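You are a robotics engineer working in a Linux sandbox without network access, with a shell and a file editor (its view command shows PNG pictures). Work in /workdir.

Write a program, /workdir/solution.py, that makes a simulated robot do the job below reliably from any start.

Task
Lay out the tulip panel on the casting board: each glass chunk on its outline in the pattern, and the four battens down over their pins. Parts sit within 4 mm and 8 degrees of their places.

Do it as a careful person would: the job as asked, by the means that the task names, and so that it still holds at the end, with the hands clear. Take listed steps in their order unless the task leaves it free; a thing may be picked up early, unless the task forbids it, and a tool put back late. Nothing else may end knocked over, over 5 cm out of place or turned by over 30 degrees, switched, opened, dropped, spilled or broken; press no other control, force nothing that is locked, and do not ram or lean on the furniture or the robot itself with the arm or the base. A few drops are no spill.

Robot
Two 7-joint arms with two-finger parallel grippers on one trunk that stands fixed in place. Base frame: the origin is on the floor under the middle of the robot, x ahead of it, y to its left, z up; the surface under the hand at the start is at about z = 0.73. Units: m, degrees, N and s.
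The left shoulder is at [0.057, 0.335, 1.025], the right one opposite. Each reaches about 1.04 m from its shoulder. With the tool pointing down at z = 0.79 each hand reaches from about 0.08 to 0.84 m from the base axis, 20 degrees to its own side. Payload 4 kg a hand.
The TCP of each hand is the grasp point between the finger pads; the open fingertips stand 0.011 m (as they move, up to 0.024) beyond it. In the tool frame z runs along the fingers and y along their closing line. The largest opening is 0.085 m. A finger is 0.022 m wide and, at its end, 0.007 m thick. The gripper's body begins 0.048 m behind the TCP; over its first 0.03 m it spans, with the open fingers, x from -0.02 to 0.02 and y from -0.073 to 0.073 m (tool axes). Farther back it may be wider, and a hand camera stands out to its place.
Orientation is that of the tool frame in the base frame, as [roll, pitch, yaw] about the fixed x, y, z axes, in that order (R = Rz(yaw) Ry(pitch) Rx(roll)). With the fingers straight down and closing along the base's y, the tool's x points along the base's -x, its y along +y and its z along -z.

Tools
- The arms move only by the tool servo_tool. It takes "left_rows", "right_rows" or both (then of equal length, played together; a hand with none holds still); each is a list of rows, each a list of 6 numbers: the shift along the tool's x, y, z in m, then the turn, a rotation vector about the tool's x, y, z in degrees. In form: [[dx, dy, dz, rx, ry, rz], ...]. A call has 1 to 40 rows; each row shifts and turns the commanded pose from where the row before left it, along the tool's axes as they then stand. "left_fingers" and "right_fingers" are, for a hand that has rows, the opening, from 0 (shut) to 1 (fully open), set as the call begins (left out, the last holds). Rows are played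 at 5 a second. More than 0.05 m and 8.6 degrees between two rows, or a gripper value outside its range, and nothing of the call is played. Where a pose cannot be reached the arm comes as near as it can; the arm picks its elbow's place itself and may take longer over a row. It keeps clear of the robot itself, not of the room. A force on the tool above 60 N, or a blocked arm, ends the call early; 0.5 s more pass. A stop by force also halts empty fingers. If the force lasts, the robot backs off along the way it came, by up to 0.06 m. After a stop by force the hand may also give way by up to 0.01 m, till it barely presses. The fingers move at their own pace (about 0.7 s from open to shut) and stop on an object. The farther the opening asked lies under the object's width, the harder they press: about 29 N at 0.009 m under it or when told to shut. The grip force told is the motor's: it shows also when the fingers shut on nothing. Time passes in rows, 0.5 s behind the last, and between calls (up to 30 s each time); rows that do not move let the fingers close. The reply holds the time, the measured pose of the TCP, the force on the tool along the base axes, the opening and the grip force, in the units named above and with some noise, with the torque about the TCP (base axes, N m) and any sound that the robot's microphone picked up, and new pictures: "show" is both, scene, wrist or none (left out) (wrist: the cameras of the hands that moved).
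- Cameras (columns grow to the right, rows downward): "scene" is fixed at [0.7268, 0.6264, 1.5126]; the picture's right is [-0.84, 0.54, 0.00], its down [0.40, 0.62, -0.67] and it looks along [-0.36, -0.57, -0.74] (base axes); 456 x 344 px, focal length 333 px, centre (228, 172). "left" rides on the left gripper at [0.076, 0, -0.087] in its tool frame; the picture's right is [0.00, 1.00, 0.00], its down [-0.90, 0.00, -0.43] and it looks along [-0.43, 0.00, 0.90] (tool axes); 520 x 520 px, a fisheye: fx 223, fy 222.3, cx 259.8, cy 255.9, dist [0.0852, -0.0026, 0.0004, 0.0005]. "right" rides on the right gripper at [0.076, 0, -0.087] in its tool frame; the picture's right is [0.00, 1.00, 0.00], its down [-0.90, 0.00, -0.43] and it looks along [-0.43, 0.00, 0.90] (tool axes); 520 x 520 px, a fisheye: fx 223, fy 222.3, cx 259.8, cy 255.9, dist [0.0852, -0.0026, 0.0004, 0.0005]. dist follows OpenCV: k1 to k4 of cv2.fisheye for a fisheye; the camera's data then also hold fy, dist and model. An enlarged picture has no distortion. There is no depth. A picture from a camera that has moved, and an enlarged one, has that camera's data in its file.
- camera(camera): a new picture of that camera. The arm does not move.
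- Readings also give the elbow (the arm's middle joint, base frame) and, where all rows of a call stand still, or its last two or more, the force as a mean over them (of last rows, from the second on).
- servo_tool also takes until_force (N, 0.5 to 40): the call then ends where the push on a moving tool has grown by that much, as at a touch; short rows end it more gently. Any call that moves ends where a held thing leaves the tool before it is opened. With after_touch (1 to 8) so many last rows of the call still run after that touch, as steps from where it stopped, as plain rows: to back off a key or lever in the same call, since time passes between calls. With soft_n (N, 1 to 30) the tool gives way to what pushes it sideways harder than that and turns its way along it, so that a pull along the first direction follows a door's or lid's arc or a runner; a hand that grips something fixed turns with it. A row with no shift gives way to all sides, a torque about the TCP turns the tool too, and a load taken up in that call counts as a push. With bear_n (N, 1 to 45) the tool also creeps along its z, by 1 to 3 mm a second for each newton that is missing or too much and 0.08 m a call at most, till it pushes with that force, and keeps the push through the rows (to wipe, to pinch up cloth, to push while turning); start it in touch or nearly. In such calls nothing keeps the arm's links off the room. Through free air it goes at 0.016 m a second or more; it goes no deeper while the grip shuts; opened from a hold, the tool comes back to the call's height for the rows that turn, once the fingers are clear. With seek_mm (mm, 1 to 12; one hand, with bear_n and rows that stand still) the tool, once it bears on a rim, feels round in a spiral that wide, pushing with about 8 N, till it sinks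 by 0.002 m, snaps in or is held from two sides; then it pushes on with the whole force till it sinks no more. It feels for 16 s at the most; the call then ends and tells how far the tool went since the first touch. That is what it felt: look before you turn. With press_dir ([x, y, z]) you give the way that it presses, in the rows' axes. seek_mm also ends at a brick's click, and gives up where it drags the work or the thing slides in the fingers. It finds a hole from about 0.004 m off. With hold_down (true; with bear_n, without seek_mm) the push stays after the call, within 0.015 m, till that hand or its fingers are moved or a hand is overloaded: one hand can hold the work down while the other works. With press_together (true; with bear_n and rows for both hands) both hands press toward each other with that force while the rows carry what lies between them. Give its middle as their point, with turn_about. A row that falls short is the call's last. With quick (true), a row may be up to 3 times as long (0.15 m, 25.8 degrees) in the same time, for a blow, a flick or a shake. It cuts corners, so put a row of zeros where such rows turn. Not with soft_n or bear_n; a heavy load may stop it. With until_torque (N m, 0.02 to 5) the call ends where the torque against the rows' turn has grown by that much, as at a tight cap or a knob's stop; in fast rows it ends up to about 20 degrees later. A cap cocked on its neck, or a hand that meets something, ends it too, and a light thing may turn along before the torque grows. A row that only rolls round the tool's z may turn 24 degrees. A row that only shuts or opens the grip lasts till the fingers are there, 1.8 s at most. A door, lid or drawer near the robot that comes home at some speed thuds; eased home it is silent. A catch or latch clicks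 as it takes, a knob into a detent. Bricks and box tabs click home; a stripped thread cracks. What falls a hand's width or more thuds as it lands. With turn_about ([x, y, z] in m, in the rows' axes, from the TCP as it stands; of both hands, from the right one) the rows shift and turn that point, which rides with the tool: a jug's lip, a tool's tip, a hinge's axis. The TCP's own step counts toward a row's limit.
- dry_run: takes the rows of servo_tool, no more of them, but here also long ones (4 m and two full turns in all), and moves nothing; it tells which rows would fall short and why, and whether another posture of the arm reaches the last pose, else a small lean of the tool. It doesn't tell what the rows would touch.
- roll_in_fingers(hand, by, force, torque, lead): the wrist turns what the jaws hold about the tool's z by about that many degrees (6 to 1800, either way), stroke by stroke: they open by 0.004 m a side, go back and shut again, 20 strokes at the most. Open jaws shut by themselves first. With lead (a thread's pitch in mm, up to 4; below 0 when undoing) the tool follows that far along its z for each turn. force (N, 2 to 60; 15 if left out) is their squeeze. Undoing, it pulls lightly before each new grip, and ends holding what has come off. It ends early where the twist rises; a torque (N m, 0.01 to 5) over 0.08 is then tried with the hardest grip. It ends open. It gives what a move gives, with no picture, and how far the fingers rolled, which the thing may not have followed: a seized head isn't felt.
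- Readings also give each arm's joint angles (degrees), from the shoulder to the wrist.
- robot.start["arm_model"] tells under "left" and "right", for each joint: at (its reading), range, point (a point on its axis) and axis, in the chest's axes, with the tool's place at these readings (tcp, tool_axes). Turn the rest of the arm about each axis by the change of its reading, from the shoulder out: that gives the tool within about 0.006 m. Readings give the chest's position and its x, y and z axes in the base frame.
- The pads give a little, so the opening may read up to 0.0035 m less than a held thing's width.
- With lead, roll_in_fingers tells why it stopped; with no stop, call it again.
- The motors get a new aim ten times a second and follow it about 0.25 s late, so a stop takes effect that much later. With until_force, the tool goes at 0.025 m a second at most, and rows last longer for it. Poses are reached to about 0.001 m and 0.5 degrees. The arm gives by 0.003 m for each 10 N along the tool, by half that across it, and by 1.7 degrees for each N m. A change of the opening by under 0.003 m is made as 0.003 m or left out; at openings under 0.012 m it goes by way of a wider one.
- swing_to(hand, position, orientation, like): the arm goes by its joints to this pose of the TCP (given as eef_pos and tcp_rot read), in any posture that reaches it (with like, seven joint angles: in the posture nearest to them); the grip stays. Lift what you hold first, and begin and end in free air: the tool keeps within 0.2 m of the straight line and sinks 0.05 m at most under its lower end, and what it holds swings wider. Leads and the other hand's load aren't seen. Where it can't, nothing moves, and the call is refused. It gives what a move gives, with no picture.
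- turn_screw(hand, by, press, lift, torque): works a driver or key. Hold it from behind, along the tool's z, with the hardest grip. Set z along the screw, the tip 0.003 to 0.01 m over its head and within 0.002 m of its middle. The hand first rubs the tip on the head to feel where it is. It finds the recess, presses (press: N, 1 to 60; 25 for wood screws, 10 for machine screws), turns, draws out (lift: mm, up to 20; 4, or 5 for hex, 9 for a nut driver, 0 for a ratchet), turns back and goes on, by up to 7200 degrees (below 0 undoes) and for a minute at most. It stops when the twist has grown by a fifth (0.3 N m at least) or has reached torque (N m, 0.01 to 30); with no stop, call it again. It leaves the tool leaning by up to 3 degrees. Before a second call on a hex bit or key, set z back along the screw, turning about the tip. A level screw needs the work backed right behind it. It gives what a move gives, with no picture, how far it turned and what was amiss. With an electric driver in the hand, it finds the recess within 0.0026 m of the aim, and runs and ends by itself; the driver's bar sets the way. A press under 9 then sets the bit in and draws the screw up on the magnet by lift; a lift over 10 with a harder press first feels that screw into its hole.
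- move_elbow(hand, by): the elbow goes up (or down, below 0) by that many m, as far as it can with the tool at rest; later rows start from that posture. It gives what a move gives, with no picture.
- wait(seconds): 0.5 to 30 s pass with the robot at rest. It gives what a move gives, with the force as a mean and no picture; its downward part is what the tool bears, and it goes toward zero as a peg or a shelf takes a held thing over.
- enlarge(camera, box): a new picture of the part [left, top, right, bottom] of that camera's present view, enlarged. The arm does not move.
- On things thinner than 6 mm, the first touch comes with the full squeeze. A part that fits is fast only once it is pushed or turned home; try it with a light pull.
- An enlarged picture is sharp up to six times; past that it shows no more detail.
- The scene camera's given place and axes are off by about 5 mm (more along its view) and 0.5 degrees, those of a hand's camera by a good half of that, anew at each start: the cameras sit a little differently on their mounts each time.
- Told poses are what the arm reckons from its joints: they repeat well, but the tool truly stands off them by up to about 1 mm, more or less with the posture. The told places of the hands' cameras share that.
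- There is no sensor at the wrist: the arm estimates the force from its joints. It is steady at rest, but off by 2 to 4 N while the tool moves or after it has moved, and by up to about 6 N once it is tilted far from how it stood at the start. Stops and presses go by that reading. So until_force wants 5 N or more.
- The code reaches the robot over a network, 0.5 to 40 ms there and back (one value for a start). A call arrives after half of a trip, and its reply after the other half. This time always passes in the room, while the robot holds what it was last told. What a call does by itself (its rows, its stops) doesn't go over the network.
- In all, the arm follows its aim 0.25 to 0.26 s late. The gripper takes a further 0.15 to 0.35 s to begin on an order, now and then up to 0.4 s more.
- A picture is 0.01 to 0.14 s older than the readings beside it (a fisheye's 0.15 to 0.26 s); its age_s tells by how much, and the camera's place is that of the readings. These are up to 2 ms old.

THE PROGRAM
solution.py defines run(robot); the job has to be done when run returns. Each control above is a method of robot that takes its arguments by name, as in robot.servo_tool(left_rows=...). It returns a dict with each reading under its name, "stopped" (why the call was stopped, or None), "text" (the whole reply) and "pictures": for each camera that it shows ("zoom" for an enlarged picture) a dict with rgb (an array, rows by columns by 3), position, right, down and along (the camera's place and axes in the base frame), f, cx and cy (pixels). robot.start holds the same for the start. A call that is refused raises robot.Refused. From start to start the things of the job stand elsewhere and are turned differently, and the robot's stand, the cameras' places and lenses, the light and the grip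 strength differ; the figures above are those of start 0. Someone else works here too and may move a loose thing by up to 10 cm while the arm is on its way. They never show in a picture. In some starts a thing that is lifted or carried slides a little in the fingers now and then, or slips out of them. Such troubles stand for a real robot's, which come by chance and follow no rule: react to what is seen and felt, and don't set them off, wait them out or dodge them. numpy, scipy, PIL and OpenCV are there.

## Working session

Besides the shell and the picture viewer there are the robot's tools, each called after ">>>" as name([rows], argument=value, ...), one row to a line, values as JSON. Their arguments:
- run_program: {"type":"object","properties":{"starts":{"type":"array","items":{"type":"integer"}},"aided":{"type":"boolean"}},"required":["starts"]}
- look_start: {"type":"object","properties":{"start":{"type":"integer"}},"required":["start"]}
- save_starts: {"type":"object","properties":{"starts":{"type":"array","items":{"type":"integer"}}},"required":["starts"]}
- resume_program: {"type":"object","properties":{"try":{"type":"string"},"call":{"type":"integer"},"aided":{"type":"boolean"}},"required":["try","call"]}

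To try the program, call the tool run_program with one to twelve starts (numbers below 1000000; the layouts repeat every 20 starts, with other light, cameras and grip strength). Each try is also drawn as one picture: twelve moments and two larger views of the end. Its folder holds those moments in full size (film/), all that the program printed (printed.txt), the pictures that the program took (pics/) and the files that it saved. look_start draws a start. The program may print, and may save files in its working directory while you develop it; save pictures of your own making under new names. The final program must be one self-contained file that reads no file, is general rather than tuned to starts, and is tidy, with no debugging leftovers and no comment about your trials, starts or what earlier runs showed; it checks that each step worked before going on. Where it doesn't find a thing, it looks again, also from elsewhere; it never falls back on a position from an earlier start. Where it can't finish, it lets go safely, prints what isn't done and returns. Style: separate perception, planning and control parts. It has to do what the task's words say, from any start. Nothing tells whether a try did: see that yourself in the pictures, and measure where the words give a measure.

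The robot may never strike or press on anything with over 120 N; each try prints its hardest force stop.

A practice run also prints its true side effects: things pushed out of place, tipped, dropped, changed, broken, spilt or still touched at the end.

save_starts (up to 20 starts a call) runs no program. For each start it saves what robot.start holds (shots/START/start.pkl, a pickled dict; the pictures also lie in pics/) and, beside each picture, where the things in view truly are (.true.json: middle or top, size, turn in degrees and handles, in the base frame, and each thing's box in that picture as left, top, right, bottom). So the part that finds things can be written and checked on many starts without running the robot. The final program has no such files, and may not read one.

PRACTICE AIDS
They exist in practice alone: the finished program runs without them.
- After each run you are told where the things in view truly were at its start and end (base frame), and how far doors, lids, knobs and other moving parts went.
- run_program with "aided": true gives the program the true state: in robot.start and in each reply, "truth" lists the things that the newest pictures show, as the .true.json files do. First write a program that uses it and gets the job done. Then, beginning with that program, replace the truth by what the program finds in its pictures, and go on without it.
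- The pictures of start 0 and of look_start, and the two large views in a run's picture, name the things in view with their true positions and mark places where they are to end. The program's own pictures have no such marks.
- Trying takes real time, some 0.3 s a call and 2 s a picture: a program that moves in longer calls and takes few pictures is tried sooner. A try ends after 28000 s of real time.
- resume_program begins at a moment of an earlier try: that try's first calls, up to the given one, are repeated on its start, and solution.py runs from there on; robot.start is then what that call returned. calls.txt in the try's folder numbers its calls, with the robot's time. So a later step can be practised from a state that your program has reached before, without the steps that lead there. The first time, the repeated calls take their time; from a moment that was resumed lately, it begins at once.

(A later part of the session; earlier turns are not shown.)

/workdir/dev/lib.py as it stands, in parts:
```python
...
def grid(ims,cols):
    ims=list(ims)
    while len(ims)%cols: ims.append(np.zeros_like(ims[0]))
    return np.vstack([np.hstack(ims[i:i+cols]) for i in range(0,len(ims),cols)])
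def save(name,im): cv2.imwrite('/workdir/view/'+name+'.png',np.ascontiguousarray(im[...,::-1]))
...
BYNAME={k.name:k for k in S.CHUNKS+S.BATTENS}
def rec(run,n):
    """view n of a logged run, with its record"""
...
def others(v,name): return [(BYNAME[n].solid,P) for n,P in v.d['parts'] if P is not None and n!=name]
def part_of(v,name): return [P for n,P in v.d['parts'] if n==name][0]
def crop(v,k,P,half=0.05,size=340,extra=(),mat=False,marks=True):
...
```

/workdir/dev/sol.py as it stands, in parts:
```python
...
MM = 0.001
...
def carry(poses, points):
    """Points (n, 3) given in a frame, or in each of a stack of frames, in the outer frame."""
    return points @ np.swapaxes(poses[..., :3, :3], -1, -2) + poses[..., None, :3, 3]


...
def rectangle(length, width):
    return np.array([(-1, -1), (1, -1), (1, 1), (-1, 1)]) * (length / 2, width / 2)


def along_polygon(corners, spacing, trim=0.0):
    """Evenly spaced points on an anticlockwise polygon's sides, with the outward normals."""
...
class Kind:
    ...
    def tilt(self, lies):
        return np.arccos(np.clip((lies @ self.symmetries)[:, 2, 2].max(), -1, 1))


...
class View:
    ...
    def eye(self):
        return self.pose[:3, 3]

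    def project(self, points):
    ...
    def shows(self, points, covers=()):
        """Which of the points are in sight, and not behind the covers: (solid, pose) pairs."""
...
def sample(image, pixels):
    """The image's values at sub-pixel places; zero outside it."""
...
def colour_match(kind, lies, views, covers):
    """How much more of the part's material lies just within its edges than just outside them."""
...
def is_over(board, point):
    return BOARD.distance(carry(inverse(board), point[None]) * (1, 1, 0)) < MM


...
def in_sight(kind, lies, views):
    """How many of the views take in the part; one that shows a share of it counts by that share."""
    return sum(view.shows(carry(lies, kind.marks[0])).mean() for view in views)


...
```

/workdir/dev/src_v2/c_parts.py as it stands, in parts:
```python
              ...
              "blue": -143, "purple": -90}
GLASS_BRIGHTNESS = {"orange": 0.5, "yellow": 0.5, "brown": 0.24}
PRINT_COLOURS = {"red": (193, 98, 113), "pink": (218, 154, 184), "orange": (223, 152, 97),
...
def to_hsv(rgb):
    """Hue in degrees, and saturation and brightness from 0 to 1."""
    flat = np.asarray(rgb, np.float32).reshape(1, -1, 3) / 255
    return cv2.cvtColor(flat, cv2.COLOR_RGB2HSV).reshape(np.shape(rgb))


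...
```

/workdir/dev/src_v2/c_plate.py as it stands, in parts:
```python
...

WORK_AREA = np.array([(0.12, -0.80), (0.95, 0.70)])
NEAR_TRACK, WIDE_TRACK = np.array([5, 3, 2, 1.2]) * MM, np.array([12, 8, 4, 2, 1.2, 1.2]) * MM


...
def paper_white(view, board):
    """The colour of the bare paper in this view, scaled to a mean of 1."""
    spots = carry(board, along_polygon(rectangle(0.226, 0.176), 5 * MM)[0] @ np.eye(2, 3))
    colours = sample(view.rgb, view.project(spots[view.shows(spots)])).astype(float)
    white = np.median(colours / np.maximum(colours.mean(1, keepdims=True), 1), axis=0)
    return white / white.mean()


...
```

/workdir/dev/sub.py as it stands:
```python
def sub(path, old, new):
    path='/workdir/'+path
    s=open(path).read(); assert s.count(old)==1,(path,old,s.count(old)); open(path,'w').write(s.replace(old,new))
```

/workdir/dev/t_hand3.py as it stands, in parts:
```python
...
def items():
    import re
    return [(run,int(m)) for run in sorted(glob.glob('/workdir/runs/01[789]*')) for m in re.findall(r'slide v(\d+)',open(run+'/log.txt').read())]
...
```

```bash
cd /workdir; rm -rf dev/src_v3; cp -r src dev/src_v3; cat dev/lib.py dev/t_col.py dev/wrap.py dev/mk.sh dev/odd.sh; ls runs | tail -40 | tr '\n' ' '; df -h /workdir | tail -1
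```

```text
import glob,types,pickle,json,sys,time
import numpy as np, cv2
np.set_printoptions(precision=2,suppress=True,linewidth=170)
def source(): return ''.join(open(f).read() for f in sorted(glob.glob('/workdir/src/*.py')))
open('/workdir/dev/sol.py','w').write(source())
sys.path.insert(0,'/workdir/dev')
import sol as S
from scipy.spatial.transform import Rotation as Rot
def tool_of(r,h): return S.pose(r[h+'_eef_pos'],Rot.from_euler('xyz',r[h+'_tcp_rot'],degrees=True).as_rotvec())
def mkview(r,h,cam,key=None,rr=None):
    rr=rr or r
    return S.View(r['pictures'][key or h],cam,S.gripper(tool_of(rr,h),rr[h+'_grip_width'],[S.PALM]))
def truth(s):
    T={}
    for cam in ['scene','left','right']:
        for t in json.load(open(f'/workdir/shots/{s%20}/pics/000_{cam}.true.json'))['things']: T[(t['name'],tuple(t['centre']))]=t
    return list(T.values())
def grid(ims,cols):
    ims=list(ims)
    while len(ims)%cols: ims.append(np.zeros_like(ims[0]))
    return np.vstack([np.hstack(ims[i:i+cols]) for i in range(0,len(ims),cols)])
def save(name,im): cv2.imwrite('/workdir/view/'+name+'.png',np.ascontiguousarray(im[...,::-1]))
KIND={k.colour+' glass chunk':k for k in S.CHUNKS}; KIND.update({k.name:k for k in S.BATTENS})
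def true_pose(t):
    k=KIND[t['name']]; o=k.solid.outline; mid=(o.min(0)+o.max(0))/2
    return S.pose(t['centre'],[0,0,np.radians(t['yaw'])])@S.pose([-mid[0],-mid[1],0])
def true_board(T):
    t=[t for t in T if t['name']=='casting board'][0]
    return S.pose([*t['centre'][:2],0.748],[0,0,np.radians(t['yaw'])])
def load(run):
    L=pickle.load(open(run+'/views.pkl','rb'))
    for t,h,v in L: v.cache={}; v.hand=S.gripper(v.tool,v.opening,[S.PALM])
    return L,truth(int(run.split('start')[-1]))
SURV=sorted(glob.glob('/workdir/runs/00[89]_start*'))
def draw(im,v,solid,P,col=(255,255,255),k=1):
    for a,b,_,_ in solid.edges:
        p=v.project(S.carry(P,np.linspace(solid.corners[a],solid.corners[b],6)))
        cv2.polylines(im,[np.round((p+0.5)*k*16-8).astype(np.int32)],False,col,1,cv2.LINE_AA,4)
def loadcal(run):
    L,T=load(run); C=pickle.load(open('/workdir/dev/cal.pkl','rb'))
    for t,h,v in L: v.camera.mount,v.camera.white,v.board=C[run,h]
    return L,T,{h:C[run,h][2] for h in S.HANDS}
PAL={'red':(255,0,0),'orange':(255,140,0),'brown':(120,60,0),'yellow':(255,255,0),'green':(0,220,0),'teal':(0,220,220),'blue':(0,60,255),'purple':(160,0,255),'pink':(255,140,200),'cream':(255,255,255),'wood':(200,170,110)}
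def matim(v):
    M=S.material_maps(v); return (sum(M[k][...,None]*np.array(c) for k,c in PAL.items()).clip(0,255)*(0.3+0.7*v.clear[...,None])).astype(np.uint8)
BYNAME={k.name:k for k in S.CHUNKS+S.BATTENS}
def rec(run,n):
    """view n of a logged run, with its record"""
    import os
    d=pickle.load(open((run if '/' in run else glob.glob('/workdir/runs/'+run+'*')[0])+f'/views/{n:03}.pkl','rb'))
    v=S.View.__new__(S.View); v.__dict__.update(d['view']); v.rgb=cv2.imdecode(v.rgb,-1); v.camera=S.Camera(**v.camera); v.cache={}
    v.hand=S.gripper(d['tool'],d['width'],[S.PALM]); v.d=d
    v.covers=[(BYNAME[n].solid,P) for n,P in d['parts'] if P is not None]
    v.load=[(BYNAME[d['load'][0]].solid,d['tool']@S.inverse(d['load'][1]))] if d['load'] else []
    return v
def others(v,name): return [(BYNAME[n].solid,P) for n,P in v.d['parts'] if P is not None and n!=name]
def part_of(v,name): return [P for n,P in v.d['parts'] if n==name][0]
def crop(v,k,P,half=0.05,size=340,extra=(),mat=False,marks=True):
    c=v.project(P[None,:3,3])[0]; r=half/v.pixel_size(P[:3,3]); s=size/(2*r)
    M=np.array([[s,0,size/2-0.5-s*c[0]],[0,s,size/2-0.5-s*c[1]]])
    im=cv2.warpAffine(matim(v) if mat else np.clip((v.rgb/255.)**0.8*255*1.1,0,255).astype(np.uint8),M,(size,size),flags=cv2.INTER_CUBIC)
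    f=lambda X:tuple(np.round((M@np.r_[v.project(X[None])[0],1])*16).astype(int))
    if marks:
        for X in S.carry(P,k.solid.corners): cv2.circle(im,f(X),24,(255,255,255),-1,cv2.LINE_AA,4)
        spots,across,sure,off,plain=S.part_edges(k,(),P,v,0.003)
        if len(spots):
            for X,a,o,p,su in zip(spots,across,off,plain,sure):
                if su*p>0.1: cv2.line(im,f(X),f(X+a*o),(0,255,255),1,cv2.LINE_AA,4); cv2.circle(im,f(X),14,(0,0,0),-1,cv2.LINE_AA,4)
    return im
from lib import *
from collections import defaultdict
D=defaultdict(list); rng=np.random.default_rng(0)
for run in SURV:
    L,T,B=loadcal(run)
    for tag,h,v in L:
        if tag.endswith('raw'): continue
        im=cv2.GaussianBlur(v.rgb.astype(np.float32),(0,0),0.8)/v.camera.white; used=np.zeros((520,520),np.uint8)
        def add(n,m,k=150):
            p=im[(m>0)&(v.clear>0)]
            if len(p)>20: D[n].append(p[rng.integers(len(p),size=k)])
        for t in T:
            if t['name'] in KIND:
                k=KIND[t['name']]; P=true_pose(t)
                if np.linalg.norm(P[:3,3]-v.eye)>0.5 or (P[:3,3]-v.eye)@v.pose[:3,2]<0.1: continue
                m=v.shadow(S.carry(P,k.solid.corners)); used|=cv2.dilate(m,np.ones((21,21)))
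                e=2*int(0.002/v.pixel_size(P[:3,3]))+3
                if t['tilt']==0 and tag!='board': add(k.colour,cv2.erode(m,np.ones((e,e))))
        u=np.dstack(np.meshgrid(np.arange(520.),np.arange(520.))); X=v.on_level(u,0.74)
        f=[t for t in T if t['name']=='felt board'][0]; F=S.pose(f['centre'],[0,0,np.radians(f['yaw'])])
        lf=np.abs(S.carry(S.inverse(F),X.reshape(-1,3))).reshape(520,520,3); lb=np.abs(S.carry(S.inverse(B[h]),X.reshape(-1,3))).reshape(520,520,3)
        add('felt',(lf[...,0]<0.12)&(lf[...,1]<0.15)&(used==0))
        out=((lf[...,0]>0.14)|(lf[...,1]>0.17))&((lb[...,0]>0.16)|(lb[...,1]>0.135))&(X[...,0]>0.33)&(X[...,0]<0.75)&(X[...,1]<0.45)&(X[...,1]>B[h][1,3])
        add('table',out&(used==0))
        bt=np.mean([t['centre'] for t in T if t['name']=='long batten'],0)
        add('tray',(abs(X[...,0]-bt[0])<0.1)&(X[...,1]<bt[1]+0.04)&(X[...,1]>bt[1]-0.09)&(used==0))
        if tag=='board':
            for c,o in S.OUTLINES.items(): add('p_'+c,cv2.erode(v.shadow(S.carry(B[h],S.at_height(np.array(o)/1000,0))),np.ones((9,9))),60)
            lb=np.abs(S.carry(S.inverse(B[h]),v.on_level(u,0.748).reshape(-1,3))).reshape(520,520,3)
            add('paper',(lb[...,0]<0.135)&(lb[...,1]<0.115)&(lb[...,1]>0.083))
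D={k:np.vstack(v) for k,v in D.items()}; pickle.dump(D,open('/workdir/dev/col.pkl','wb'))
im=np.full((900,1400,3),255,np.uint8)
for n,p in D.items():
    hsv=cv2.cvtColor((p/255).astype(np.float32)[None],cv2.COLOR_RGB2HSV)[0]
    h0=np.degrees(np.angle(np.exp(1j*np.radians(hsv[:,0])).mean())); hh=(hsv[:,0]-h0+180)%360-180+h0
    q=lambda x:np.percentile(x,[5,25,50,75,95])
    print(f'{n:9s}',np.median(p,0).round(),'H',q(hh).round(),'S',q(hsv[:,1]),'V',q(hsv[:,2]))
"""Development wrapper: logs what the program does (and the truth in aided runs) to log.txt / views/."""
import os,pickle,time,traceback,copy,sys
import numpy as np, cv2
np.set_printoptions(precision=1,suppress=True,linewidth=200)
def wrap(S,robot,entry=None,HOOK=None):
    cv2.setNumThreads(1)
    os.makedirs('views',exist_ok=True); F=open('log.txt','w',buffering=1); t0=time.time()
    st=dict(n=0,calls=0,truth={},time=0.0,job=None,stack=['top'])
    def log(*a): print(f"{time.time()-t0:5.0f} r{st['time']:4.0f} c{st['calls']:<3}",*a,file=F)
    def note_truth(r):
        T=r.get('truth')
        if not T: return
        if isinstance(T,dict): T=[t for v in T.values() for t in v]
        st['now']=T
    note_truth(robot.start); st.setdefault('now',[])
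    KIND={k.colour+' glass chunk':k for k in S.CHUNKS}; KIND.update({k.name:k for k in S.BATTENS})
    def bbmid(k,P):
        o=k.solid.outline; mid=(o.min(0)+o.max(0))/2; return S.carry(P,np.array([[*mid,0]]))[0]
    def vs(k,P):
        if P is None: return 'None'
        s=f"at{(P[:3,3]*1000).round().astype(int)} t{np.degrees(np.arccos(np.clip(P[2,2],-1,1))):.0f}"
        ts=[t for t in st['now'] if KIND.get(t['name']) is k]
        if not ts: return s
        t=min(ts,key=lambda t:np.linalg.norm(bbmid(k,P)-t['centre']))
        A=k.nearest_alike(P,S.pose(t['centre'],[0,0,np.radians(t['yaw'])]))
        return s+f"/{t['tilt']} err{(bbmid(k,A)-t['centre'])*1000} y{np.degrees(S.wrapped(S.yaw_of(A)-np.radians(t['yaw']))):.0f}"
    def bvs(B):
        ts=[t for t in st['now'] if t['name']=='casting board']
        s=f"{B[:3,3]*1000} y{np.degrees(S.yaw_of(B)):.2f}"
        return s+(f" err{(B[:2,3]-ts[0]['centre'][:2])*1000}" if ts else '')
    class R:
        Refused=robot.Refused; start=robot.start
        def __getattr__(self,name):
            def call(**kw):
                st['calls']+=1; r=getattr(robot,name)(**kw); note_truth(r); st['time']=r.get('time',st['time']); st['last']=r
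                if r.get('stopped') and ('as much as was asked' not in r['stopped'] or st['stack'][-1] not in ('lower','drag')): log('  STOP',st['stack'][-1:],r['stopped'][:230])
                snd=[l for l in r.get('text','').split('\n') if 'sound' in l or 'heard' in l]
                if snd: log('  SOUND',snd)
                return r
            return call
    def patch(cls,name,after=None,before=None):
        f=getattr(cls,name)
        def g(*a,**k):
            b=before(*a,**k) if before else None
            st['stack'].append(name)
            try: r=f(*a,**k)
            except (ValueError,cv2.error) as e:
                if not getattr(e,'logged',0): log('  Error',traceback.format_exc()); e.logged=1
                raise
            except S.Trouble as e:
                if not getattr(e,'logged',0): log('  TROUBLE',name,e); e.logged=1
                raise
            finally: st['stack'].pop()
            if after: after(r,b,*a,**k)
            return r
        setattr(cls,name,g)
    def looked(v,b,job,hand,*a):
        st['n']+=1; v.number=st['n']; st['job']=job; w=copy.copy(v); w.cache={}; w.camera=dict(mount=v.camera.mount,white=v.camera.white); w.hand=w.load=None
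        d=dict(w.__dict__); d['rgb']=cv2.imencode('.png',v.rgb)[1]
        pickle.dump(dict(view=d,tool=hand.tool,width=hand.width,hand=hand.name,stack=list(st['stack']),truth=st['now'],board=job.bench.board,parts=[(p.kind.name,p.lies if p.is_there else None) for p in job.bench.parts],
            load=hand.part and (hand.part.kind.name,hand.grip.hold),current=st.get('cur')),open(f"views/{st['n']:03}.pkl",'wb'))
    patch(S.Job,'look',looked)
    nums=lambda V:'v'+','.join(str(getattr(v,'number','?')) for v in V)
    ag=S.agreement
    def agreement(*a,**k): st['ag']=r=ag(*a,**k); return r
    S.agreement=agreement
    def home(B,p): return ' home %.1f %.1f'%min((d*1000,np.degrees(a)) for d,a in [p.kind.apart(p.lies,B.board@pl) for pl in p.kind.places]) if S.is_over(B.board,p.centre) else ''
    def taken(r,b,B,p,score,lies):
        was,old=b; how=st['stack'][-1]; moved=old is not None and p.is_there and not p.kind.is_near(old,p.lies,0.0015,0.05)
        if how=='locate' and (p.is_there or was or 'measure' in st['stack'] or score>0.25) or how=='revise' and (moved or score<0.45):
            log('  find' if how=='locate' else '  revise',p.kind.name,st['nums'],f'{score:.2f}',vs(p.kind,lies)+(home(B,p) if p.is_there else ' MISSING'),('moved '+str((p.lies-old)[:3,3]*1000)) if moved else '')
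    patch(S.Bench,'_take',taken,lambda B,p,*a:(p.is_there,p.lies))
    patch(S.Bench,'locate',None,lambda B,p,V,*a:st.update(nums=nums(V)))
    patch(S.Bench,'revise',None,lambda B,V,*a,**k:st.update(nums=nums(V)))
    patch(S.Bench,'shows_unmoved',lambda r,b,B,p,v:r or log('  NOT still there',nums([v]),f"{st['ag']:.2f}"))
    patch(S.Bench,'shows_board_unmoved',lambda r,b,B,v:r or log('  board NOT unmoved',nums([v])))
    patch(S.Job,'take_bearing',lambda r,b,J,h,V,*a,**k:log('  board' if r else '  NO board',h.name[0],nums(V),bvs(J.bench.board)))
    patch(S,'slide_in_hand',lambda r,b,k,v:log('  slide',nums([v]),r*1000,f"{st['ag']:.2f}"))
    patch(S,'is_held_as_meant',lambda r,b,k,v:r or log('  NOT held as meant',nums([v])))
    ls=S.least_squares
    def least_squares(*a,**k): r=ls(*a,**k); st['res']=np.abs(r.fun).max(); return r
    S.least_squares=least_squares
    patch(S.Job,'calibrate',lambda r,b,J,h:log('calibrated',h.name,f"res{st['res']:.1f}",h.camera.mount[:3,3]*1000,np.degrees(S.rotvec_of(h.camera.mount)).round(2).tolist(),bvs(J.bench.board)))
    patch(S,'search_board',lambda r,b,v:log('FOUND board',nums([v]),bvs(r)) if hasattr(v,'number') else log('scene',bvs(r)))
    def start_lay(J,p): st['cur']=p.kind.name; log('LAY' if p.is_there else 'SEEK',p.kind.name,p.tries+1)
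    patch(S.Job,'attend_to',None,start_lay)
    for n in ('survey','search','inspect','hand_over','put_aside','look_over_board'): patch(S.Job,n,None,lambda J,*a,n=n:log(' ',n,*[x for x in a if isinstance(x,np.ndarray)]))
    for n in ('study','measure','pick','put_home','empty_hands'): patch(S.Job,n)
    for n in ('drag_home','park','make_way'): patch(S.Job,n,None,lambda J,p,*a,n=n:log('  ODD',n,p.kind.name))
    patch(S.Job,'in_the_way',lambda r,b,J,p,l:log('  ODD in the way',[o.kind.name for o in r]))
    patch(S.Hand,'drag')
    def lean(T): return round(np.degrees(np.arccos(-T[2,2].clip(-1,1))))
    def gd(k,g,at):
        tip=S.carry(g.hold,S.UP[None]*S.tip_reach(g.width))[0]
        return f'{g.hand[0]} lean{lean(at@g.hold)} spare{(g.opening-g.width)*500:.1f} tip{(tip*1000).round().astype(int)}'
    patch(S.Planner,'move',lambda m,b,P,lies,goals:log('  move',m and gd(P.kind,m.take,lies)+' > '+gd(P.kind,m.put,m.goal)))
    patch(S.Hand,'take',lambda r,b,h,p,g,lies:log('  took',f'w{(h.width-g.width)*1000:.1f}',(S.inverse(lies@g.hold)@h.tool)[:3,3]*1000,np.array(st['last'][h.name+'_ft_force'])))
    patch(S.Hand,'lower',lambda r,b,h,goal,*a:log('  lowered',(h.tool-goal@h.grip.hold)[:3,3]*1000,np.degrees(S.rotvec_of(h.tool@S.inverse(goal@h.grip.hold))),'F',np.array(st['last'][h.name+'_ft_force']),bool(st['last']['stopped'])))
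    patch(S.Hand,'seek',lambda r,b,h:log('  sought',(h.tool-b)[:3,3]*1000,st['last']['text'][-200:].replace('\n',' ')),lambda h:h.tool)
    patch(S.Hand,'travel')
    def sw(h,goal):
        log('  swing',h.name[0],'LOAD' if h.part else '',st['stack'][-2:-1],np.degrees(h.joints).round().astype(int),'to',(goal[:3,3]*1000).round().astype(int),round(np.degrees(S.heading_and_lean(goal)[0])),'from',(h.tool[:3,3]*1000).round().astype(int),round(np.degrees(h.heading)))
    patch(S.Hand,'_swing_towards',None,sw)
    def final(r,b,J): log('FINAL',*[p.kind.name[:3]+(home(J.bench,p)[5:] if p.is_there else ' missing') for p in J.bench.parts])
    patch(S.Job,'withdraw',final)
    if HOOK: HOOK(S,patch,log,st)
    try: (entry or S.run)(R())
    except Exception: log(traceback.format_exc()); raise
    finally: log('END')
#!/bin/bash
# builds the development solution.py: a frozen copy of the sources plus the logging wrapper
cd /workdir; n=sol_$(date +%H%M%S); mkdir -p dev/builds; cat src/*.py > dev/builds/$n.py; cp dev/builds/$n.py dev/sol.py
cat > solution.py <<E2
import sys
sys.path[:0]=['/workdir/dev','/workdir/dev/builds']
import $n as S, wrap
def run(robot): wrap.wrap(S,robot)
E2
python -c "import sys; sys.path.insert(0,'/workdir/dev'); import sol"
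#!/bin/bash
# only the unusual lines of a run's log
for r in "$@"; do echo "== $r"; python - "$(ls -d /workdir/runs/$r* | head -1)" <<'P'
import sys,re
L=open(sys.argv[1]+'/log.txt').read().split('\n'); cur=''; shown=''
for l in L:
    odd=any(k in l for k in('TROUBLE','ODD','STOP','SOUND','NOT ','NO ','MISSING','SEEK','search','sought','FOUND','put_aside','hand_over','Traceback','Error','FINAL','move None','revise'))
    m=re.search(r'(LAY .*) (\d+)$',l)
    if m: cur=m[1]; odd=int(m[2])>1
    m=re.search(r'find .* v[\d,]+ (-?\d\.\d\d) .*?(?:err\[([^\]]*)\].*?)?(?:home (\S+) (\S+).*)?$',l)
    if m:
        e=[abs(float(x)) for x in m[2].split()] if m[2] else [0]
        odd|=float(m[1])<0.5 or max(e)>2 or bool(m[3] and (float(m[3])>2 or float(m[4])>3))
    m=re.search(r'res(\d+\.\d)',l); odd|=bool(m and float(m[1])>3.5)
    m=re.search(r'lowered \[([^\]]*)\]',l); odd|=bool(m and max(abs(float(x)) for x in m[1].split())>1.8)
    m=re.search(r'slide v\d+ \[([^\]]*)\] (\S+)',l); odd|=bool(m and (abs(float(m[1].split()[0]))>1 or float(m[2])<0.45))
    if odd: print(re.sub(r' +',' ',l[6:])[:(260 if 'FINAL' in l else 150)], ('<'+cur[4:]+'>') if cur!=shown and 'LAY' not in l else ''); shown=cur
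print('swings',sum('swing' in l for l in L),'real',L[-2][:5])
P
done
015_start43 015_start45 015_start48 015_start50 015_start53 015_start55 016_start23 016_start64 017_start28 017_start65 017_start70 017_start75 018_start62 018_start66 018_start67 018_start69 018_start71 018_start72 018_start73 018_start75 019_start74 019_start76 019_start77 019_start78 019_start79 019_start80 019_start81 019_start90 020_start76 021_start76 022_start76 023_start76 024_start76 024_start82 024_start83 024_start84 024_start85 024_start88 024_start93 024_start99 /dev/vda        252G  5.8G   76G   8% /
```

View /workdir/start0/pics/000_scene.png

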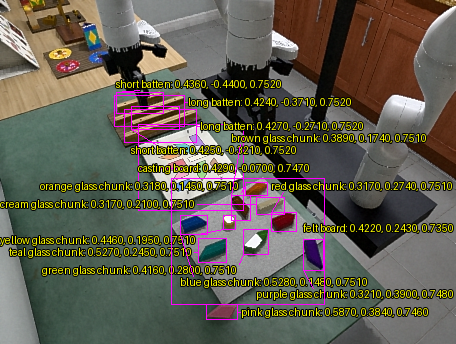

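```bash
cd /workdir/dev; cat > t_bright.py <<'E'
from lib import *
from collections import defaultdict
import os
out=[]
for run in sorted(glob.glob('/workdir/runs/01[589]_*')+glob.glob('/workdir/runs/024_*')+glob.glob('/workdir/runs/017_*')):
    N=len(glob.glob(run+'/views/*.pkl')); D=defaultdict(list)
    for n in range(1,N+1):
        try: v=rec(run,n)
        except Exception as e: continue
        st=v.d['stack']; h=v.d['hand']
        if 'calibrate' in st: 
            if n%4: continue
        if not any(s in st for s in('survey','measure','look_over_board','calibrate')): continue
        rgb=cv2.GaussianBlur(v.rgb/v.camera.white,(0,0),0.7).astype(np.float32)
        sp=S.carry(v.board,S.along_polygon(S.rectangle(0.226,0.176),0.005)[0]@np.eye(2,3)); ok=v.shows(sp,v.covers)
        paper=np.median(S.sample(rgb,v.project(sp[ok])).mean(1))/255 if ok.sum()>30 else np.nan
        where='survey' if 'survey' in st else 'cal' if 'calibrate' in st else 'meas'
        if paper==paper: D[h,'paper',where].append(paper)
        for name,P in v.d['parts']:
            k=BYNAME[name]
            if P is None or k.colour not in('brown','orange','red','teal','cream','wood') or k.tilt(P)>0.02: continue
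            pts=S.carry(P,k.marks[0][::3]*0.5)+S.UP*0.006; ok=v.shows(pts)
            if ok.mean()<0.9 or np.linalg.norm(P[:3,3]-v.eye)>0.45: continue
            V=np.median(S.sample(rgb,v.project(pts)).max(1))/255
            on='B' if S.is_over(v.board,P[:3,3]) else 'T'
            D[h,k.colour,on].append(V); out.append((run,n,h,k.colour,on,V,paper,np.median(rgb.mean(2))/255,rgb.mean()/255))
    for h in S.HANDS:
        q=lambda *key:('%.2f-%.2f-%.2f'%tuple(np.percentile(D[(h,)+key],[5,50,95])) if D[(h,)+key] else '      -       ')
        print(run[-11:],h[0],'paper',q('paper','cal')[5:9],q('paper','survey'),q('paper','meas'),'| brown',q('brown','T'),q('brown','B'),'| orange',q('orange','T'),q('orange','B'),flush=True)
pickle.dump(out,open('bright.pkl','wb'))
E
time python t_bright.py 2>&1 | tail -70
```

```text
015_start43 l paper 0.83 0.82-0.83-0.84       -        | brown       -              -        | orange       -              -       
015_start43 r paper 0.58 0.66-0.68-0.70       -        | brown       -              -        | orange       -              -       
015_start45 l paper 0.82 0.88-0.88-0.89       -        | brown       -              -        | orange       -              -       
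015_start45 r paper 0.70 0.76-0.76-0.77       -        | brown       -              -        | orange       -              -       
015_start48 l paper 0.82 0.83-0.85-0.88       -        | brown       -              -        | orange       -              -       
015_start48 r paper 0.82 0.83-0.86-0.88       -        | brown       -              -        | orange       -              -       
015_start50 l paper 0.73 0.73-0.75-0.77       -        | brown       -              -        | orange       -              -       
015_start50 r paper 0.71 0.75-0.77-0.79       -        | brown       -              -        | orange       -              -       
015_start53 l paper 0.79 0.80-0.83-0.87       -        | brown       -              -        | orange       -              -       
015_start53 r paper 0.68 0.68-0.69-0.69       -        | brown       -              -        | orange       -              -       
015_start55 l paper 0.83 0.88-0.88-0.88       -        | brown       -              -        | orange       -              -       
015_start55 r paper 0.89 0.90-0.92-0.93       -        | brown       -              -        | orange       -              -       
017_start28 l paper 0.81 0.81-0.86-0.91 0.73-0.83-0.89 | brown 0.26-0.29-0.33 0.28-0.32-0.35 | orange 0.55-0.63-0.71 0.60-0.65-0.69
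017_start28 r paper 0.88 0.89-0.89-0.89 0.61-0.79-0.87 | brown       -        0.29-0.33-0.35 | orange       -        0.59-0.65-0.74
017_start65 l paper 0.72 0.71-0.82-0.85 0.69-0.75-0.83 | brown 0.23-0.24-0.25 0.26-0.27-0.28 | orange 0.46-0.47-0.48 0.54-0.58-0.91
017_start65 r paper 0.63 0.67-0.71-0.74 0.60-0.72-0.79 | brown       -        0.22-0.24-0.29 | orange       -        0.51-0.56-0.64
017_start70 l paper 0.79 0.82-0.85-0.88 0.77-0.85-0.91 | brown 0.27-0.27-0.28       -        | orange 0.52-0.55-0.59 0.60-0.63-0.67
017_start70 r paper 0.74 0.66-0.74-0.82 0.70-0.78-0.85 | brown 0.25-0.25-0.26 0.28-0.30-0.33 | orange       -        0.57-0.62-0.67
017_start75 l paper  -         -              -        | brown       -              -        | orange       -              -       
017_start75 r paper 0.62       -              -        | brown       -              -        | orange       -              -       
018_start62 l paper 0.72 0.76-0.78-0.84 0.69-0.76-0.82 | brown 0.25-0.27-0.34 0.25-0.27-0.29 | orange 0.54-0.61-0.66 0.55-0.60-0.67
018_start62 r paper 0.62 0.50-0.69-0.70 0.48-0.64-0.77 | brown       -        0.22-0.27-0.30 | orange       -        0.47-0.51-0.58
018_start66 l paper 0.66 0.76-0.78-0.83 0.71-0.76-0.84 | brown 0.23-0.25-0.27 0.27-0.29-0.76 | orange 0.51-0.52-0.53 0.51-0.58-0.63
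018_start66 r paper 0.68 0.59-0.65-0.70 0.57-0.65-0.68 | brown       -        0.22-0.25-0.41 | orange       -        0.47-0.52-0.54
018_start67 l paper 0.68 0.70-0.75-0.76 0.75-0.75-0.81 | brown 0.21-0.24-0.26       -        | orange 0.49-0.51-0.52 0.54-0.59-0.62
018_start67 r paper 0.66 0.64-0.65-0.70 0.63-0.69-0.77 | brown 0.22-0.23-0.23 0.23-0.26-0.37 | orange       -        0.50-0.54-0.57
018_start69 l paper 0.83 0.83-0.86-0.96 0.76-0.84-0.91 | brown 0.25-0.27-0.30 0.29-0.33-0.33 | orange 0.53-0.58-0.63 0.58-0.64-0.70
018_start69 r paper 0.70 0.69-0.72-0.73 0.57-0.67-0.75 | brown       -        0.22-0.25-0.28 | orange       -        0.50-0.52-0.58
018_start71 l paper 0.98 0.97-0.98-0.99 0.84-0.97-1.00 | brown 0.32-0.32-0.35 0.35-0.36-0.58 | orange 0.67-0.67-0.67 0.73-0.80-0.85
018_start71 r paper 0.79 0.86-0.92-0.94 0.79-0.87-0.96 | brown 0.33-0.33-0.33 0.30-0.33-0.36 | orange       -        0.67-0.73-0.81
018_start72 l paper 0.71 0.71-0.79-0.82 0.70-0.76-0.81 | brown 0.23-0.23-0.25 0.24-0.27-0.29 | orange 0.49-0.50-0.51 0.55-0.59-0.70
018_start72 r paper 0.72 0.75-0.81-0.87 0.65-0.79-0.86 | brown       -        0.24-0.26-0.29 | orange       -        0.58-0.63-0.69
018_start73 l paper 0.71 0.76-0.82-0.88 0.73-0.76-0.83 | brown 0.24-0.26-0.27 0.29-0.30-0.31 | orange 0.50-0.53-0.56 0.55-0.58-0.64
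018_start73 r paper 0.73 0.67-0.72-0.81 0.65-0.73-0.80 | brown 0.23-0.24-0.26 0.26-0.28-0.30 | orange 0.51-0.58-0.89 0.52-0.56-0.59
018_start75 l paper 0.72 0.74-0.78-0.83 0.68-0.75-0.80 | brown 0.23-0.24-0.25 0.25-0.26-0.27 | orange 0.48-0.50-0.53 0.53-0.58-0.73
018_start75 r paper 0.69 0.69-0.73-0.76 0.62-0.70-0.75 | brown 0.25-0.25-0.25 0.22-0.25-0.27 | orange       -        0.52-0.58-0.62
019_start74 l paper 0.64 0.66-0.67-0.71 0.62-0.66-0.69 | brown 0.21-0.23-0.27 0.24-0.24-0.24 | orange 0.43-0.43-0.43 0.50-0.52-0.54
019_start74 r paper 0.68 0.69-0.71-0.73 0.61-0.70-0.76 | brown       -        0.23-0.27-0.32 | orange       -        0.50-0.56-0.59
019_start76 l paper 0.90 0.88-0.95-0.97 0.85-0.93-0.98 | brown 0.29-0.32-0.35 0.34-0.38-0.83 | orange 0.61-0.61-0.62 0.66-0.71-0.76
019_start76 r paper 0.84 0.76-0.84-0.87 0.67-0.81-0.88 | brown       -        0.27-0.31-0.46 | orange       -        0.58-0.64-0.70
019_start77 l paper 0.74 0.75-0.79-0.79 0.73-0.79-0.89 | brown 0.24-0.26-0.29       -        | orange 0.50-0.50-0.51 0.61-0.65-0.68
019_start77 r paper 0.78 0.66-0.73-0.77 0.72-0.79-0.85 | brown 0.23-0.25-0.26 0.27-0.30-0.37 | orange       -        0.55-0.61-0.67
019_start78 l paper 0.85 0.82-0.84-0.94 0.76-0.80-0.85 | brown 0.26-0.27-0.28 0.29-0.30-0.32 | orange 0.54-0.56-0.59 0.61-0.64-0.71
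019_start78 r paper 0.79 0.75-0.80-0.86 0.74-0.79-0.83 | brown       -        0.26-0.28-0.32 | orange       -        0.58-0.64-0.69
019_start79 l paper 0.74 0.78-0.81-0.85 0.75-0.83-0.89 | brown 0.25-0.27-0.27 0.29-0.32-0.35 | orange 0.51-0.54-0.59 0.58-0.62-0.66
019_start79 r paper 0.85 0.79-0.83-0.88 0.71-0.81-0.87 | brown       -        0.30-0.32-0.36 | orange       -        0.59-0.62-0.68
019_start80 l paper 0.71 0.71-0.75-0.82 0.66-0.75-0.82 | brown 0.23-0.24-0.26 0.25-0.27-0.51 | orange 0.47-0.50-0.61 0.53-0.56-0.60
019_start80 r paper 0.68 0.65-0.75-0.76 0.57-0.67-0.74 | brown       -        0.23-0.26-0.60 | orange       -        0.50-0.53-0.58
019_start81 l paper 0.75 0.76-0.78-0.79 0.71-0.78-0.84 | brown 0.22-0.24-0.26 0.27-0.29-0.51 | orange 0.48-0.50-0.52 0.53-0.57-0.64
019_start81 r paper 0.74 0.81-0.84-0.85 0.70-0.77-0.78 | brown       -        0.25-0.29-0.85 | orange       -        0.55-0.58-0.64
019_start90 l paper 0.73 0.82-0.85-0.89 0.73-0.78-0.85 | brown 0.29-0.30-0.32       -        | orange       -        0.57-0.61-0.62
019_start90 r paper 0.82 0.60-0.62-0.75 0.60-0.74-0.81 | brown 0.29-0.29-0.32 0.28-0.31-0.35 | orange 0.62-0.66-0.70 0.59-0.64-0.71
024_start76 l paper 0.91 0.92-0.97-0.98 0.85-0.91-0.95 | brown 0.29-0.30-0.33 0.33-0.34-0.84 | orange 0.59-0.61-0.63 0.64-0.68-0.77
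024_start76 r paper 0.85 0.73-0.84-0.90 0.76-0.83-0.91 | brown       -        0.30-0.33-0.37 | orange       -        0.57-0.64-0.69
024_start82 l paper 0.73 0.76-0.80-0.83 0.70-0.76-0.83 | brown 0.24-0.25-0.27 0.27-0.28-0.30 | orange 0.50-0.50-0.50 0.56-0.60-0.64
024_start82 r paper 0.82 0.78-0.86-0.86 0.73-0.79-0.89 | brown       -        0.26-0.31-0.36 | orange       -        0.58-0.62-0.66
024_start83 l paper 0.82 0.77-0.85-0.92 0.76-0.79-0.89 | brown 0.26-0.27-0.28 0.28-0.28-0.31 | orange 0.55-0.60-0.62 0.60-0.64-0.75
024_start83 r paper 0.76 0.88-0.89-0.91 0.69-0.87-0.94 | brown       -        0.27-0.30-0.34 | orange       -        0.64-0.69-0.75
024_start84 l paper 0.80 0.75-0.77-0.81 0.67-0.76-0.86 | brown 0.26-0.27-0.30 0.29-0.29-0.33 | orange 0.53-0.58-0.63 0.56-0.63-0.68
024_start84 r paper 0.77 0.77-0.79-0.80 0.65-0.79-0.87 | brown       -        0.27-0.31-1.04 | orange       -        0.56-0.64-0.73
024_start85 l paper 0.74 0.79-0.80-0.81 0.71-0.77-0.83 | brown 0.30-0.32-0.34 0.34-0.35-0.35 | orange 0.60-0.64-0.64 0.64-0.71-0.81
024_start85 r paper 0.90 0.77-0.90-0.96 0.82-0.90-0.95 | brown 0.38-0.39-0.40 0.42-0.44-0.48 | orange 0.71-0.74-0.89 0.81-0.88-0.95
024_start88 l paper 0.72 0.79-0.87-0.92 0.68-0.76-0.86 | brown 0.23-0.25-0.26 0.27-0.31-0.33 | orange 0.48-0.56-0.60 0.54-0.59-0.63
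024_start88 r paper 0.56 0.56-0.58-0.61 0.57-0.59-0.62 | brown       -        0.19-0.23-0.24 | orange       -        0.41-0.46-0.50
024_start93 l paper 0.65 0.70-0.71-0.72 0.64-0.70-0.74 | brown 0.21-0.22-0.23 0.24-0.26-0.27 | orange 0.45-0.47-0.48 0.49-0.53-0.58
024_start93 r paper 0.65 0.65-0.72-0.74 0.56-0.67-0.72 | brown       -        0.22-0.26-0.28 | orange       -        0.49-0.53-0.56
024_start99 l paper 0.74 0.69-0.73-0.81 0.65-0.71-0.77 | brown 0.23-0.24-0.27 0.25-0.27-0.29 | orange 0.51-0.54-0.56 0.51-0.54-0.58
024_start99 r paper 0.70 0.72-0.72-0.78 0.61-0.70-0.76 | brown       -        0.26-0.29-0.31 | orange       -        0.52-0.56-0.60
real	3m19.991s
user	3m1.990s
sys	0m14.378s
```

```bash
cd /workdir/dev; cat > t_norm.py <<'E'
from lib import *
from collections import defaultdict
import copy
runs=['018_start71','024_start85','024_start88','019_start74','018_start62','019_start76','024_start83','024_start93']
base=list(S.MATERIALS)
def mats(br,orr): return [m[:5]+({'brown':br,'orange':orr}.get(m[0],m[5]),)+m[6:] for m in base]
cfg={'old':(0,base),'norm':(1,base),'norm27':(1,mats(.27,.56))}
cols=[k.colour for k in S.CHUNKS]+['wood','b@o','o@b']
R=defaultdict(list)
for run in runs:
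    N=len(glob.glob('/workdir/runs/'+run+'/views/*.pkl')); paper=defaultdict(list); V=[]
    for n in range(1,N+1):
        v=rec(run,n); st=v.d['stack']
        if 'calibrate' in st: V.append(v)
        elif 'survey' in st or ('measure' in st and n%4==0): V.append(v)
    B=[v for v in V if 'survey' in v.d['stack']][0].board
    for v in V:
        if 'calibrate' in v.d['stack']:
            sp=S.carry(B,S.along_polygon(S.rectangle(0.226,0.176),0.005)[0]@np.eye(2,3))
            paper[v.d['hand']].append(np.median(S.sample(v.rgb,v.project(sp[v.shows(sp)])).mean(1))/255)
    first=[v for v in V if 'measure' in v.d['stack']][0]
    for v in V:
        if 'calibrate' in v.d['stack']: continue
        parts=first.d['parts'] if v.d['current'] is None else v.d['parts']
        w=v.camera.white
        for c,(norm,M) in cfg.items():
            S.MATERIALS=M; v.cache.pop('materials',None); v.camera.white=w*(np.median(paper[v.d['hand']])/0.76 if norm else 1)
            for i,(name,P) in enumerate(parts):
                k=BYNAME[name]
                if P is None or S.in_sight(k,P,[v])<0.95 or np.linalg.norm(P[:3,3]-v.eye)>0.42: continue
                cov=[(BYNAME[n].solid,Q) for j,(n,Q) in enumerate(parts) if j!=i and Q is not None and np.linalg.norm((Q-P)[:3,3])<0.09]
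                R[c,run,v.d['hand'],k.colour].append(S.colour_match(k,P,[v],cov))
                if k.colour in('brown','orange'):
                    k2=copy.copy(k); k2.colour='orange' if k.colour=='brown' else 'brown'
                    R[c,run,v.d['hand'],k2.colour[0]+'@'+k.colour[0]].append(S.colour_match(k2,P,[v],cov))
        v.cache={}
pickle.dump(dict(R),open('norm.pkl','wb'))
print(' '*20,*[f'{c[:5]:>6s}' for c in cols])
for c in cfg:
    for run,h in [('024_start85','right'),('018_start71','left'),('024_start88','right'),('019_start74','left')]:
        print(f'{c:7s}{run[-7:]} {h[0]} med',*[f"{np.median(R[c,run,h,k]):6.2f}" if R[c,run,h,k] else '     -' for k in cols])
    for q in 5,50,95: print(f'{c:7s}all       p{q:<2}',*[f"{np.percentile(sum((R[c,r,h,k] for r in runs for h in S.HANDS),[]),q):6.2f}" for k in cols])
E
time python t_norm.py 2>&1 | tail -30
```

```text
                       blue   pink  orang    red  yello  cream  green   teal  brown  purpl   wood    b@o    o@b
old    start85 r med   0.71   0.74   0.64   0.77   0.64   0.32   0.72   0.63   0.20   0.75   0.70   0.05   0.69
old    start71 l med   0.87   0.87   0.74   0.83   0.82   0.82   0.84   0.88   0.43   0.90      -   0.06   0.45
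old    start88 r med   0.83   0.77   0.72   0.84   0.73   0.67   0.70   0.80   0.37   0.84   0.54   0.15   0.12
old    start74 l med   0.89   0.80   0.83   0.89   0.88   0.76   0.86   0.79   0.78   0.93      -   0.25   0.21
old    all       p5    0.51   0.53   0.47   0.46   0.46   0.21   0.58   0.41   0.20   0.59   0.48   0.03   0.13
old    all       p50   0.81   0.78   0.75   0.81   0.77   0.73   0.78   0.75   0.57   0.82   0.72   0.08   0.34
old    all       p95   0.92   0.90   0.88   0.90   0.88   0.87   0.89   0.89   0.83   0.92   0.86   0.28   0.68
norm   start85 r med   0.76   0.75   0.67   0.77   0.64   0.32   0.73   0.67   0.43   0.77   0.67   0.07   0.58
norm   start71 l med   0.87   0.86   0.74   0.86   0.82   0.83   0.83   0.88   0.52   0.90      -   0.13   0.22
norm   start88 r med   0.82   0.75   0.72   0.84   0.69   0.62   0.70   0.80   0.37   0.79   0.74   0.06   0.33
norm   start74 l med   0.89   0.81   0.84   0.88   0.88   0.74   0.88   0.79   0.76   0.93      -   0.12   0.42
norm   all       p5    0.56   0.55   0.52   0.49   0.47   0.19   0.59   0.44   0.26   0.60   0.51   0.04   0.15
norm   all       p50   0.82   0.80   0.75   0.82   0.76   0.73   0.79   0.75   0.61   0.83   0.73   0.08   0.28
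norm   all       p95   0.92   0.90   0.88   0.90   0.88   0.87   0.88   0.89   0.81   0.92   0.86   0.29   0.68
norm27 start85 r med   0.76   0.75   0.67   0.77   0.63   0.32   0.73   0.67   0.55   0.77   0.66   0.10   0.50
norm27 start71 l med   0.87   0.86   0.74   0.86   0.82   0.83   0.83   0.88   0.53   0.90      -   0.23   0.13
norm27 start88 r med   0.82   0.75   0.72   0.84   0.69   0.62   0.70   0.80   0.42   0.79   0.74   0.09   0.22
norm27 start74 l med   0.89   0.81   0.84   0.88   0.88   0.74   0.88   0.79   0.77   0.93      -   0.19   0.30
norm27 all       p5    0.56   0.55   0.51   0.49   0.46   0.19   0.59   0.44   0.29   0.60   0.50   0.06   0.09
norm27 all       p50   0.82   0.80   0.74   0.82   0.76   0.73   0.79   0.75   0.63   0.83   0.73   0.12   0.19
norm27 all       p95   0.92   0.90   0.87   0.90   0.88   0.87   0.88   0.89   0.82   0.92   0.86   0.39   0.54
real	3m55.886s
user	3m42.784s
sys	0m10.607s
```

```bash
cd /workdir/dev; python - <<'E'
from sub import sub
sub('/workdir/src/c_plate.py','''    """The colour of the bare paper in this view, scaled to a mean of 1."""
    spots = carry(board, along_polygon(rectangle(0.226, 0.176), 5 * MM)[0] @ np.eye(2, 3))
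    colours = sample(view.rgb, view.project(spots[view.shows(spots)])).astype(float)
    white = np.median(colours / np.maximum(colours.mean(1, keepdims=True), 1), axis=0)
    return white / white.mean()
''','''    """The colour of the bare paper in this view, as a multiple of a plain, usual white."""
    spots = carry(board, along_polygon(rectangle(0.226, 0.176), 5 * MM)[0] @ np.eye(2, 3))
    colours = sample(view.rgb, view.project(spots[view.shows(spots)])) + 1.0
    brightness = colours.mean(1, keepdims=True)
    return np.median(colours / brightness, axis=0) * np.median(brightness) / USUAL_WHITE
''')
sub('/workdir/src/c_plate.py','''WORK_AREA = np.array([(0.12, -0.80), (0.95, 0.70)])
''','''WORK_AREA = np.array([(0.12, -0.80), (0.95, 0.70)])
USUAL_WHITE = 195
''')
sub('/workdir/src/c_parts.py','GLASS_BRIGHTNESS = {"orange": 0.5, "yellow": 0.5, "brown": 0.24}','GLASS_BRIGHTNESS = {"orange": 0.55, "yellow": 0.5, "brown": 0.265}')
E
cat > t_x.py <<'E'
from lib import *
ims=[]
for run,name,g in [('024_start85','cream chunk',0.9/0.76),('024_start88','brown chunk',0.56/0.76)]:
    N=len(glob.glob('/workdir/runs/'+run+'/views/*.pkl')); got=[]
    for n in range(N,1,-1):
        v=rec(run,n); P=part_of(v,name); k=BYNAME[name]
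        if v.d['hand']=='right' and P is not None and 'look_over_board' in v.d['stack'] and len(got)<4:
            v.camera.white=v.camera.white*g
            got.append((crop(v,k,P,0.055,250,marks=False),crop(v,k,P,0.055,250,mat=True,marks=False)))
            pts=S.carry(P,k.marks[0][::3]*0.5)+S.UP*0.006
            print(run,n,round(S.colour_match(k,P,[v],others(v,name)),2),S.to_hsv(np.median(S.sample((v.rgb/v.camera.white).astype(np.float32),v.project(pts)),0)),v.camera.white)
    ims+=[a for a,b in got]+[b for a,b in got]
save('x',grid(ims,4))
E
python t_x.py
```

```text
024_start85 285 0.34 [33.19  0.28  0.77] [1.24 1.2  1.11]
024_start85 284 0.42 [34.12  0.3   0.67] [1.24 1.2  1.11]
024_start85 283 0.32 [34.96  0.28  0.81] [1.24 1.2  1.11]
024_start85 282 0.26 [34.49  0.3   0.8 ] [1.24 1.2  1.11]
024_start88 140 0.52 [26.32  0.98  0.26] [0.78 0.74 0.69]
024_start88 139 0.36 [27.88  0.93  0.32] [0.78 0.74 0.69]
024_start88 138 0.43 [28.57  0.99  0.33] [0.78 0.74 0.69]
024_start88 137 0.57 [25.95  0.99  0.26] [0.78 0.74 0.69]Traceback (most recent call last):
  File "<stdin>", line 2, in <module>
  File "/workdir/dev/sub.py", line 3, in sub
    s=open(path).read(); assert s.count(old)==1,(path,old,s.count(old)); open(path,'w').write(s.replace(old,new))
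      ~~~~^^^^^^
FileNotFoundError: [Errno 2] No such file or directory: '/workdir//workdir/src/c_plate.py'
```

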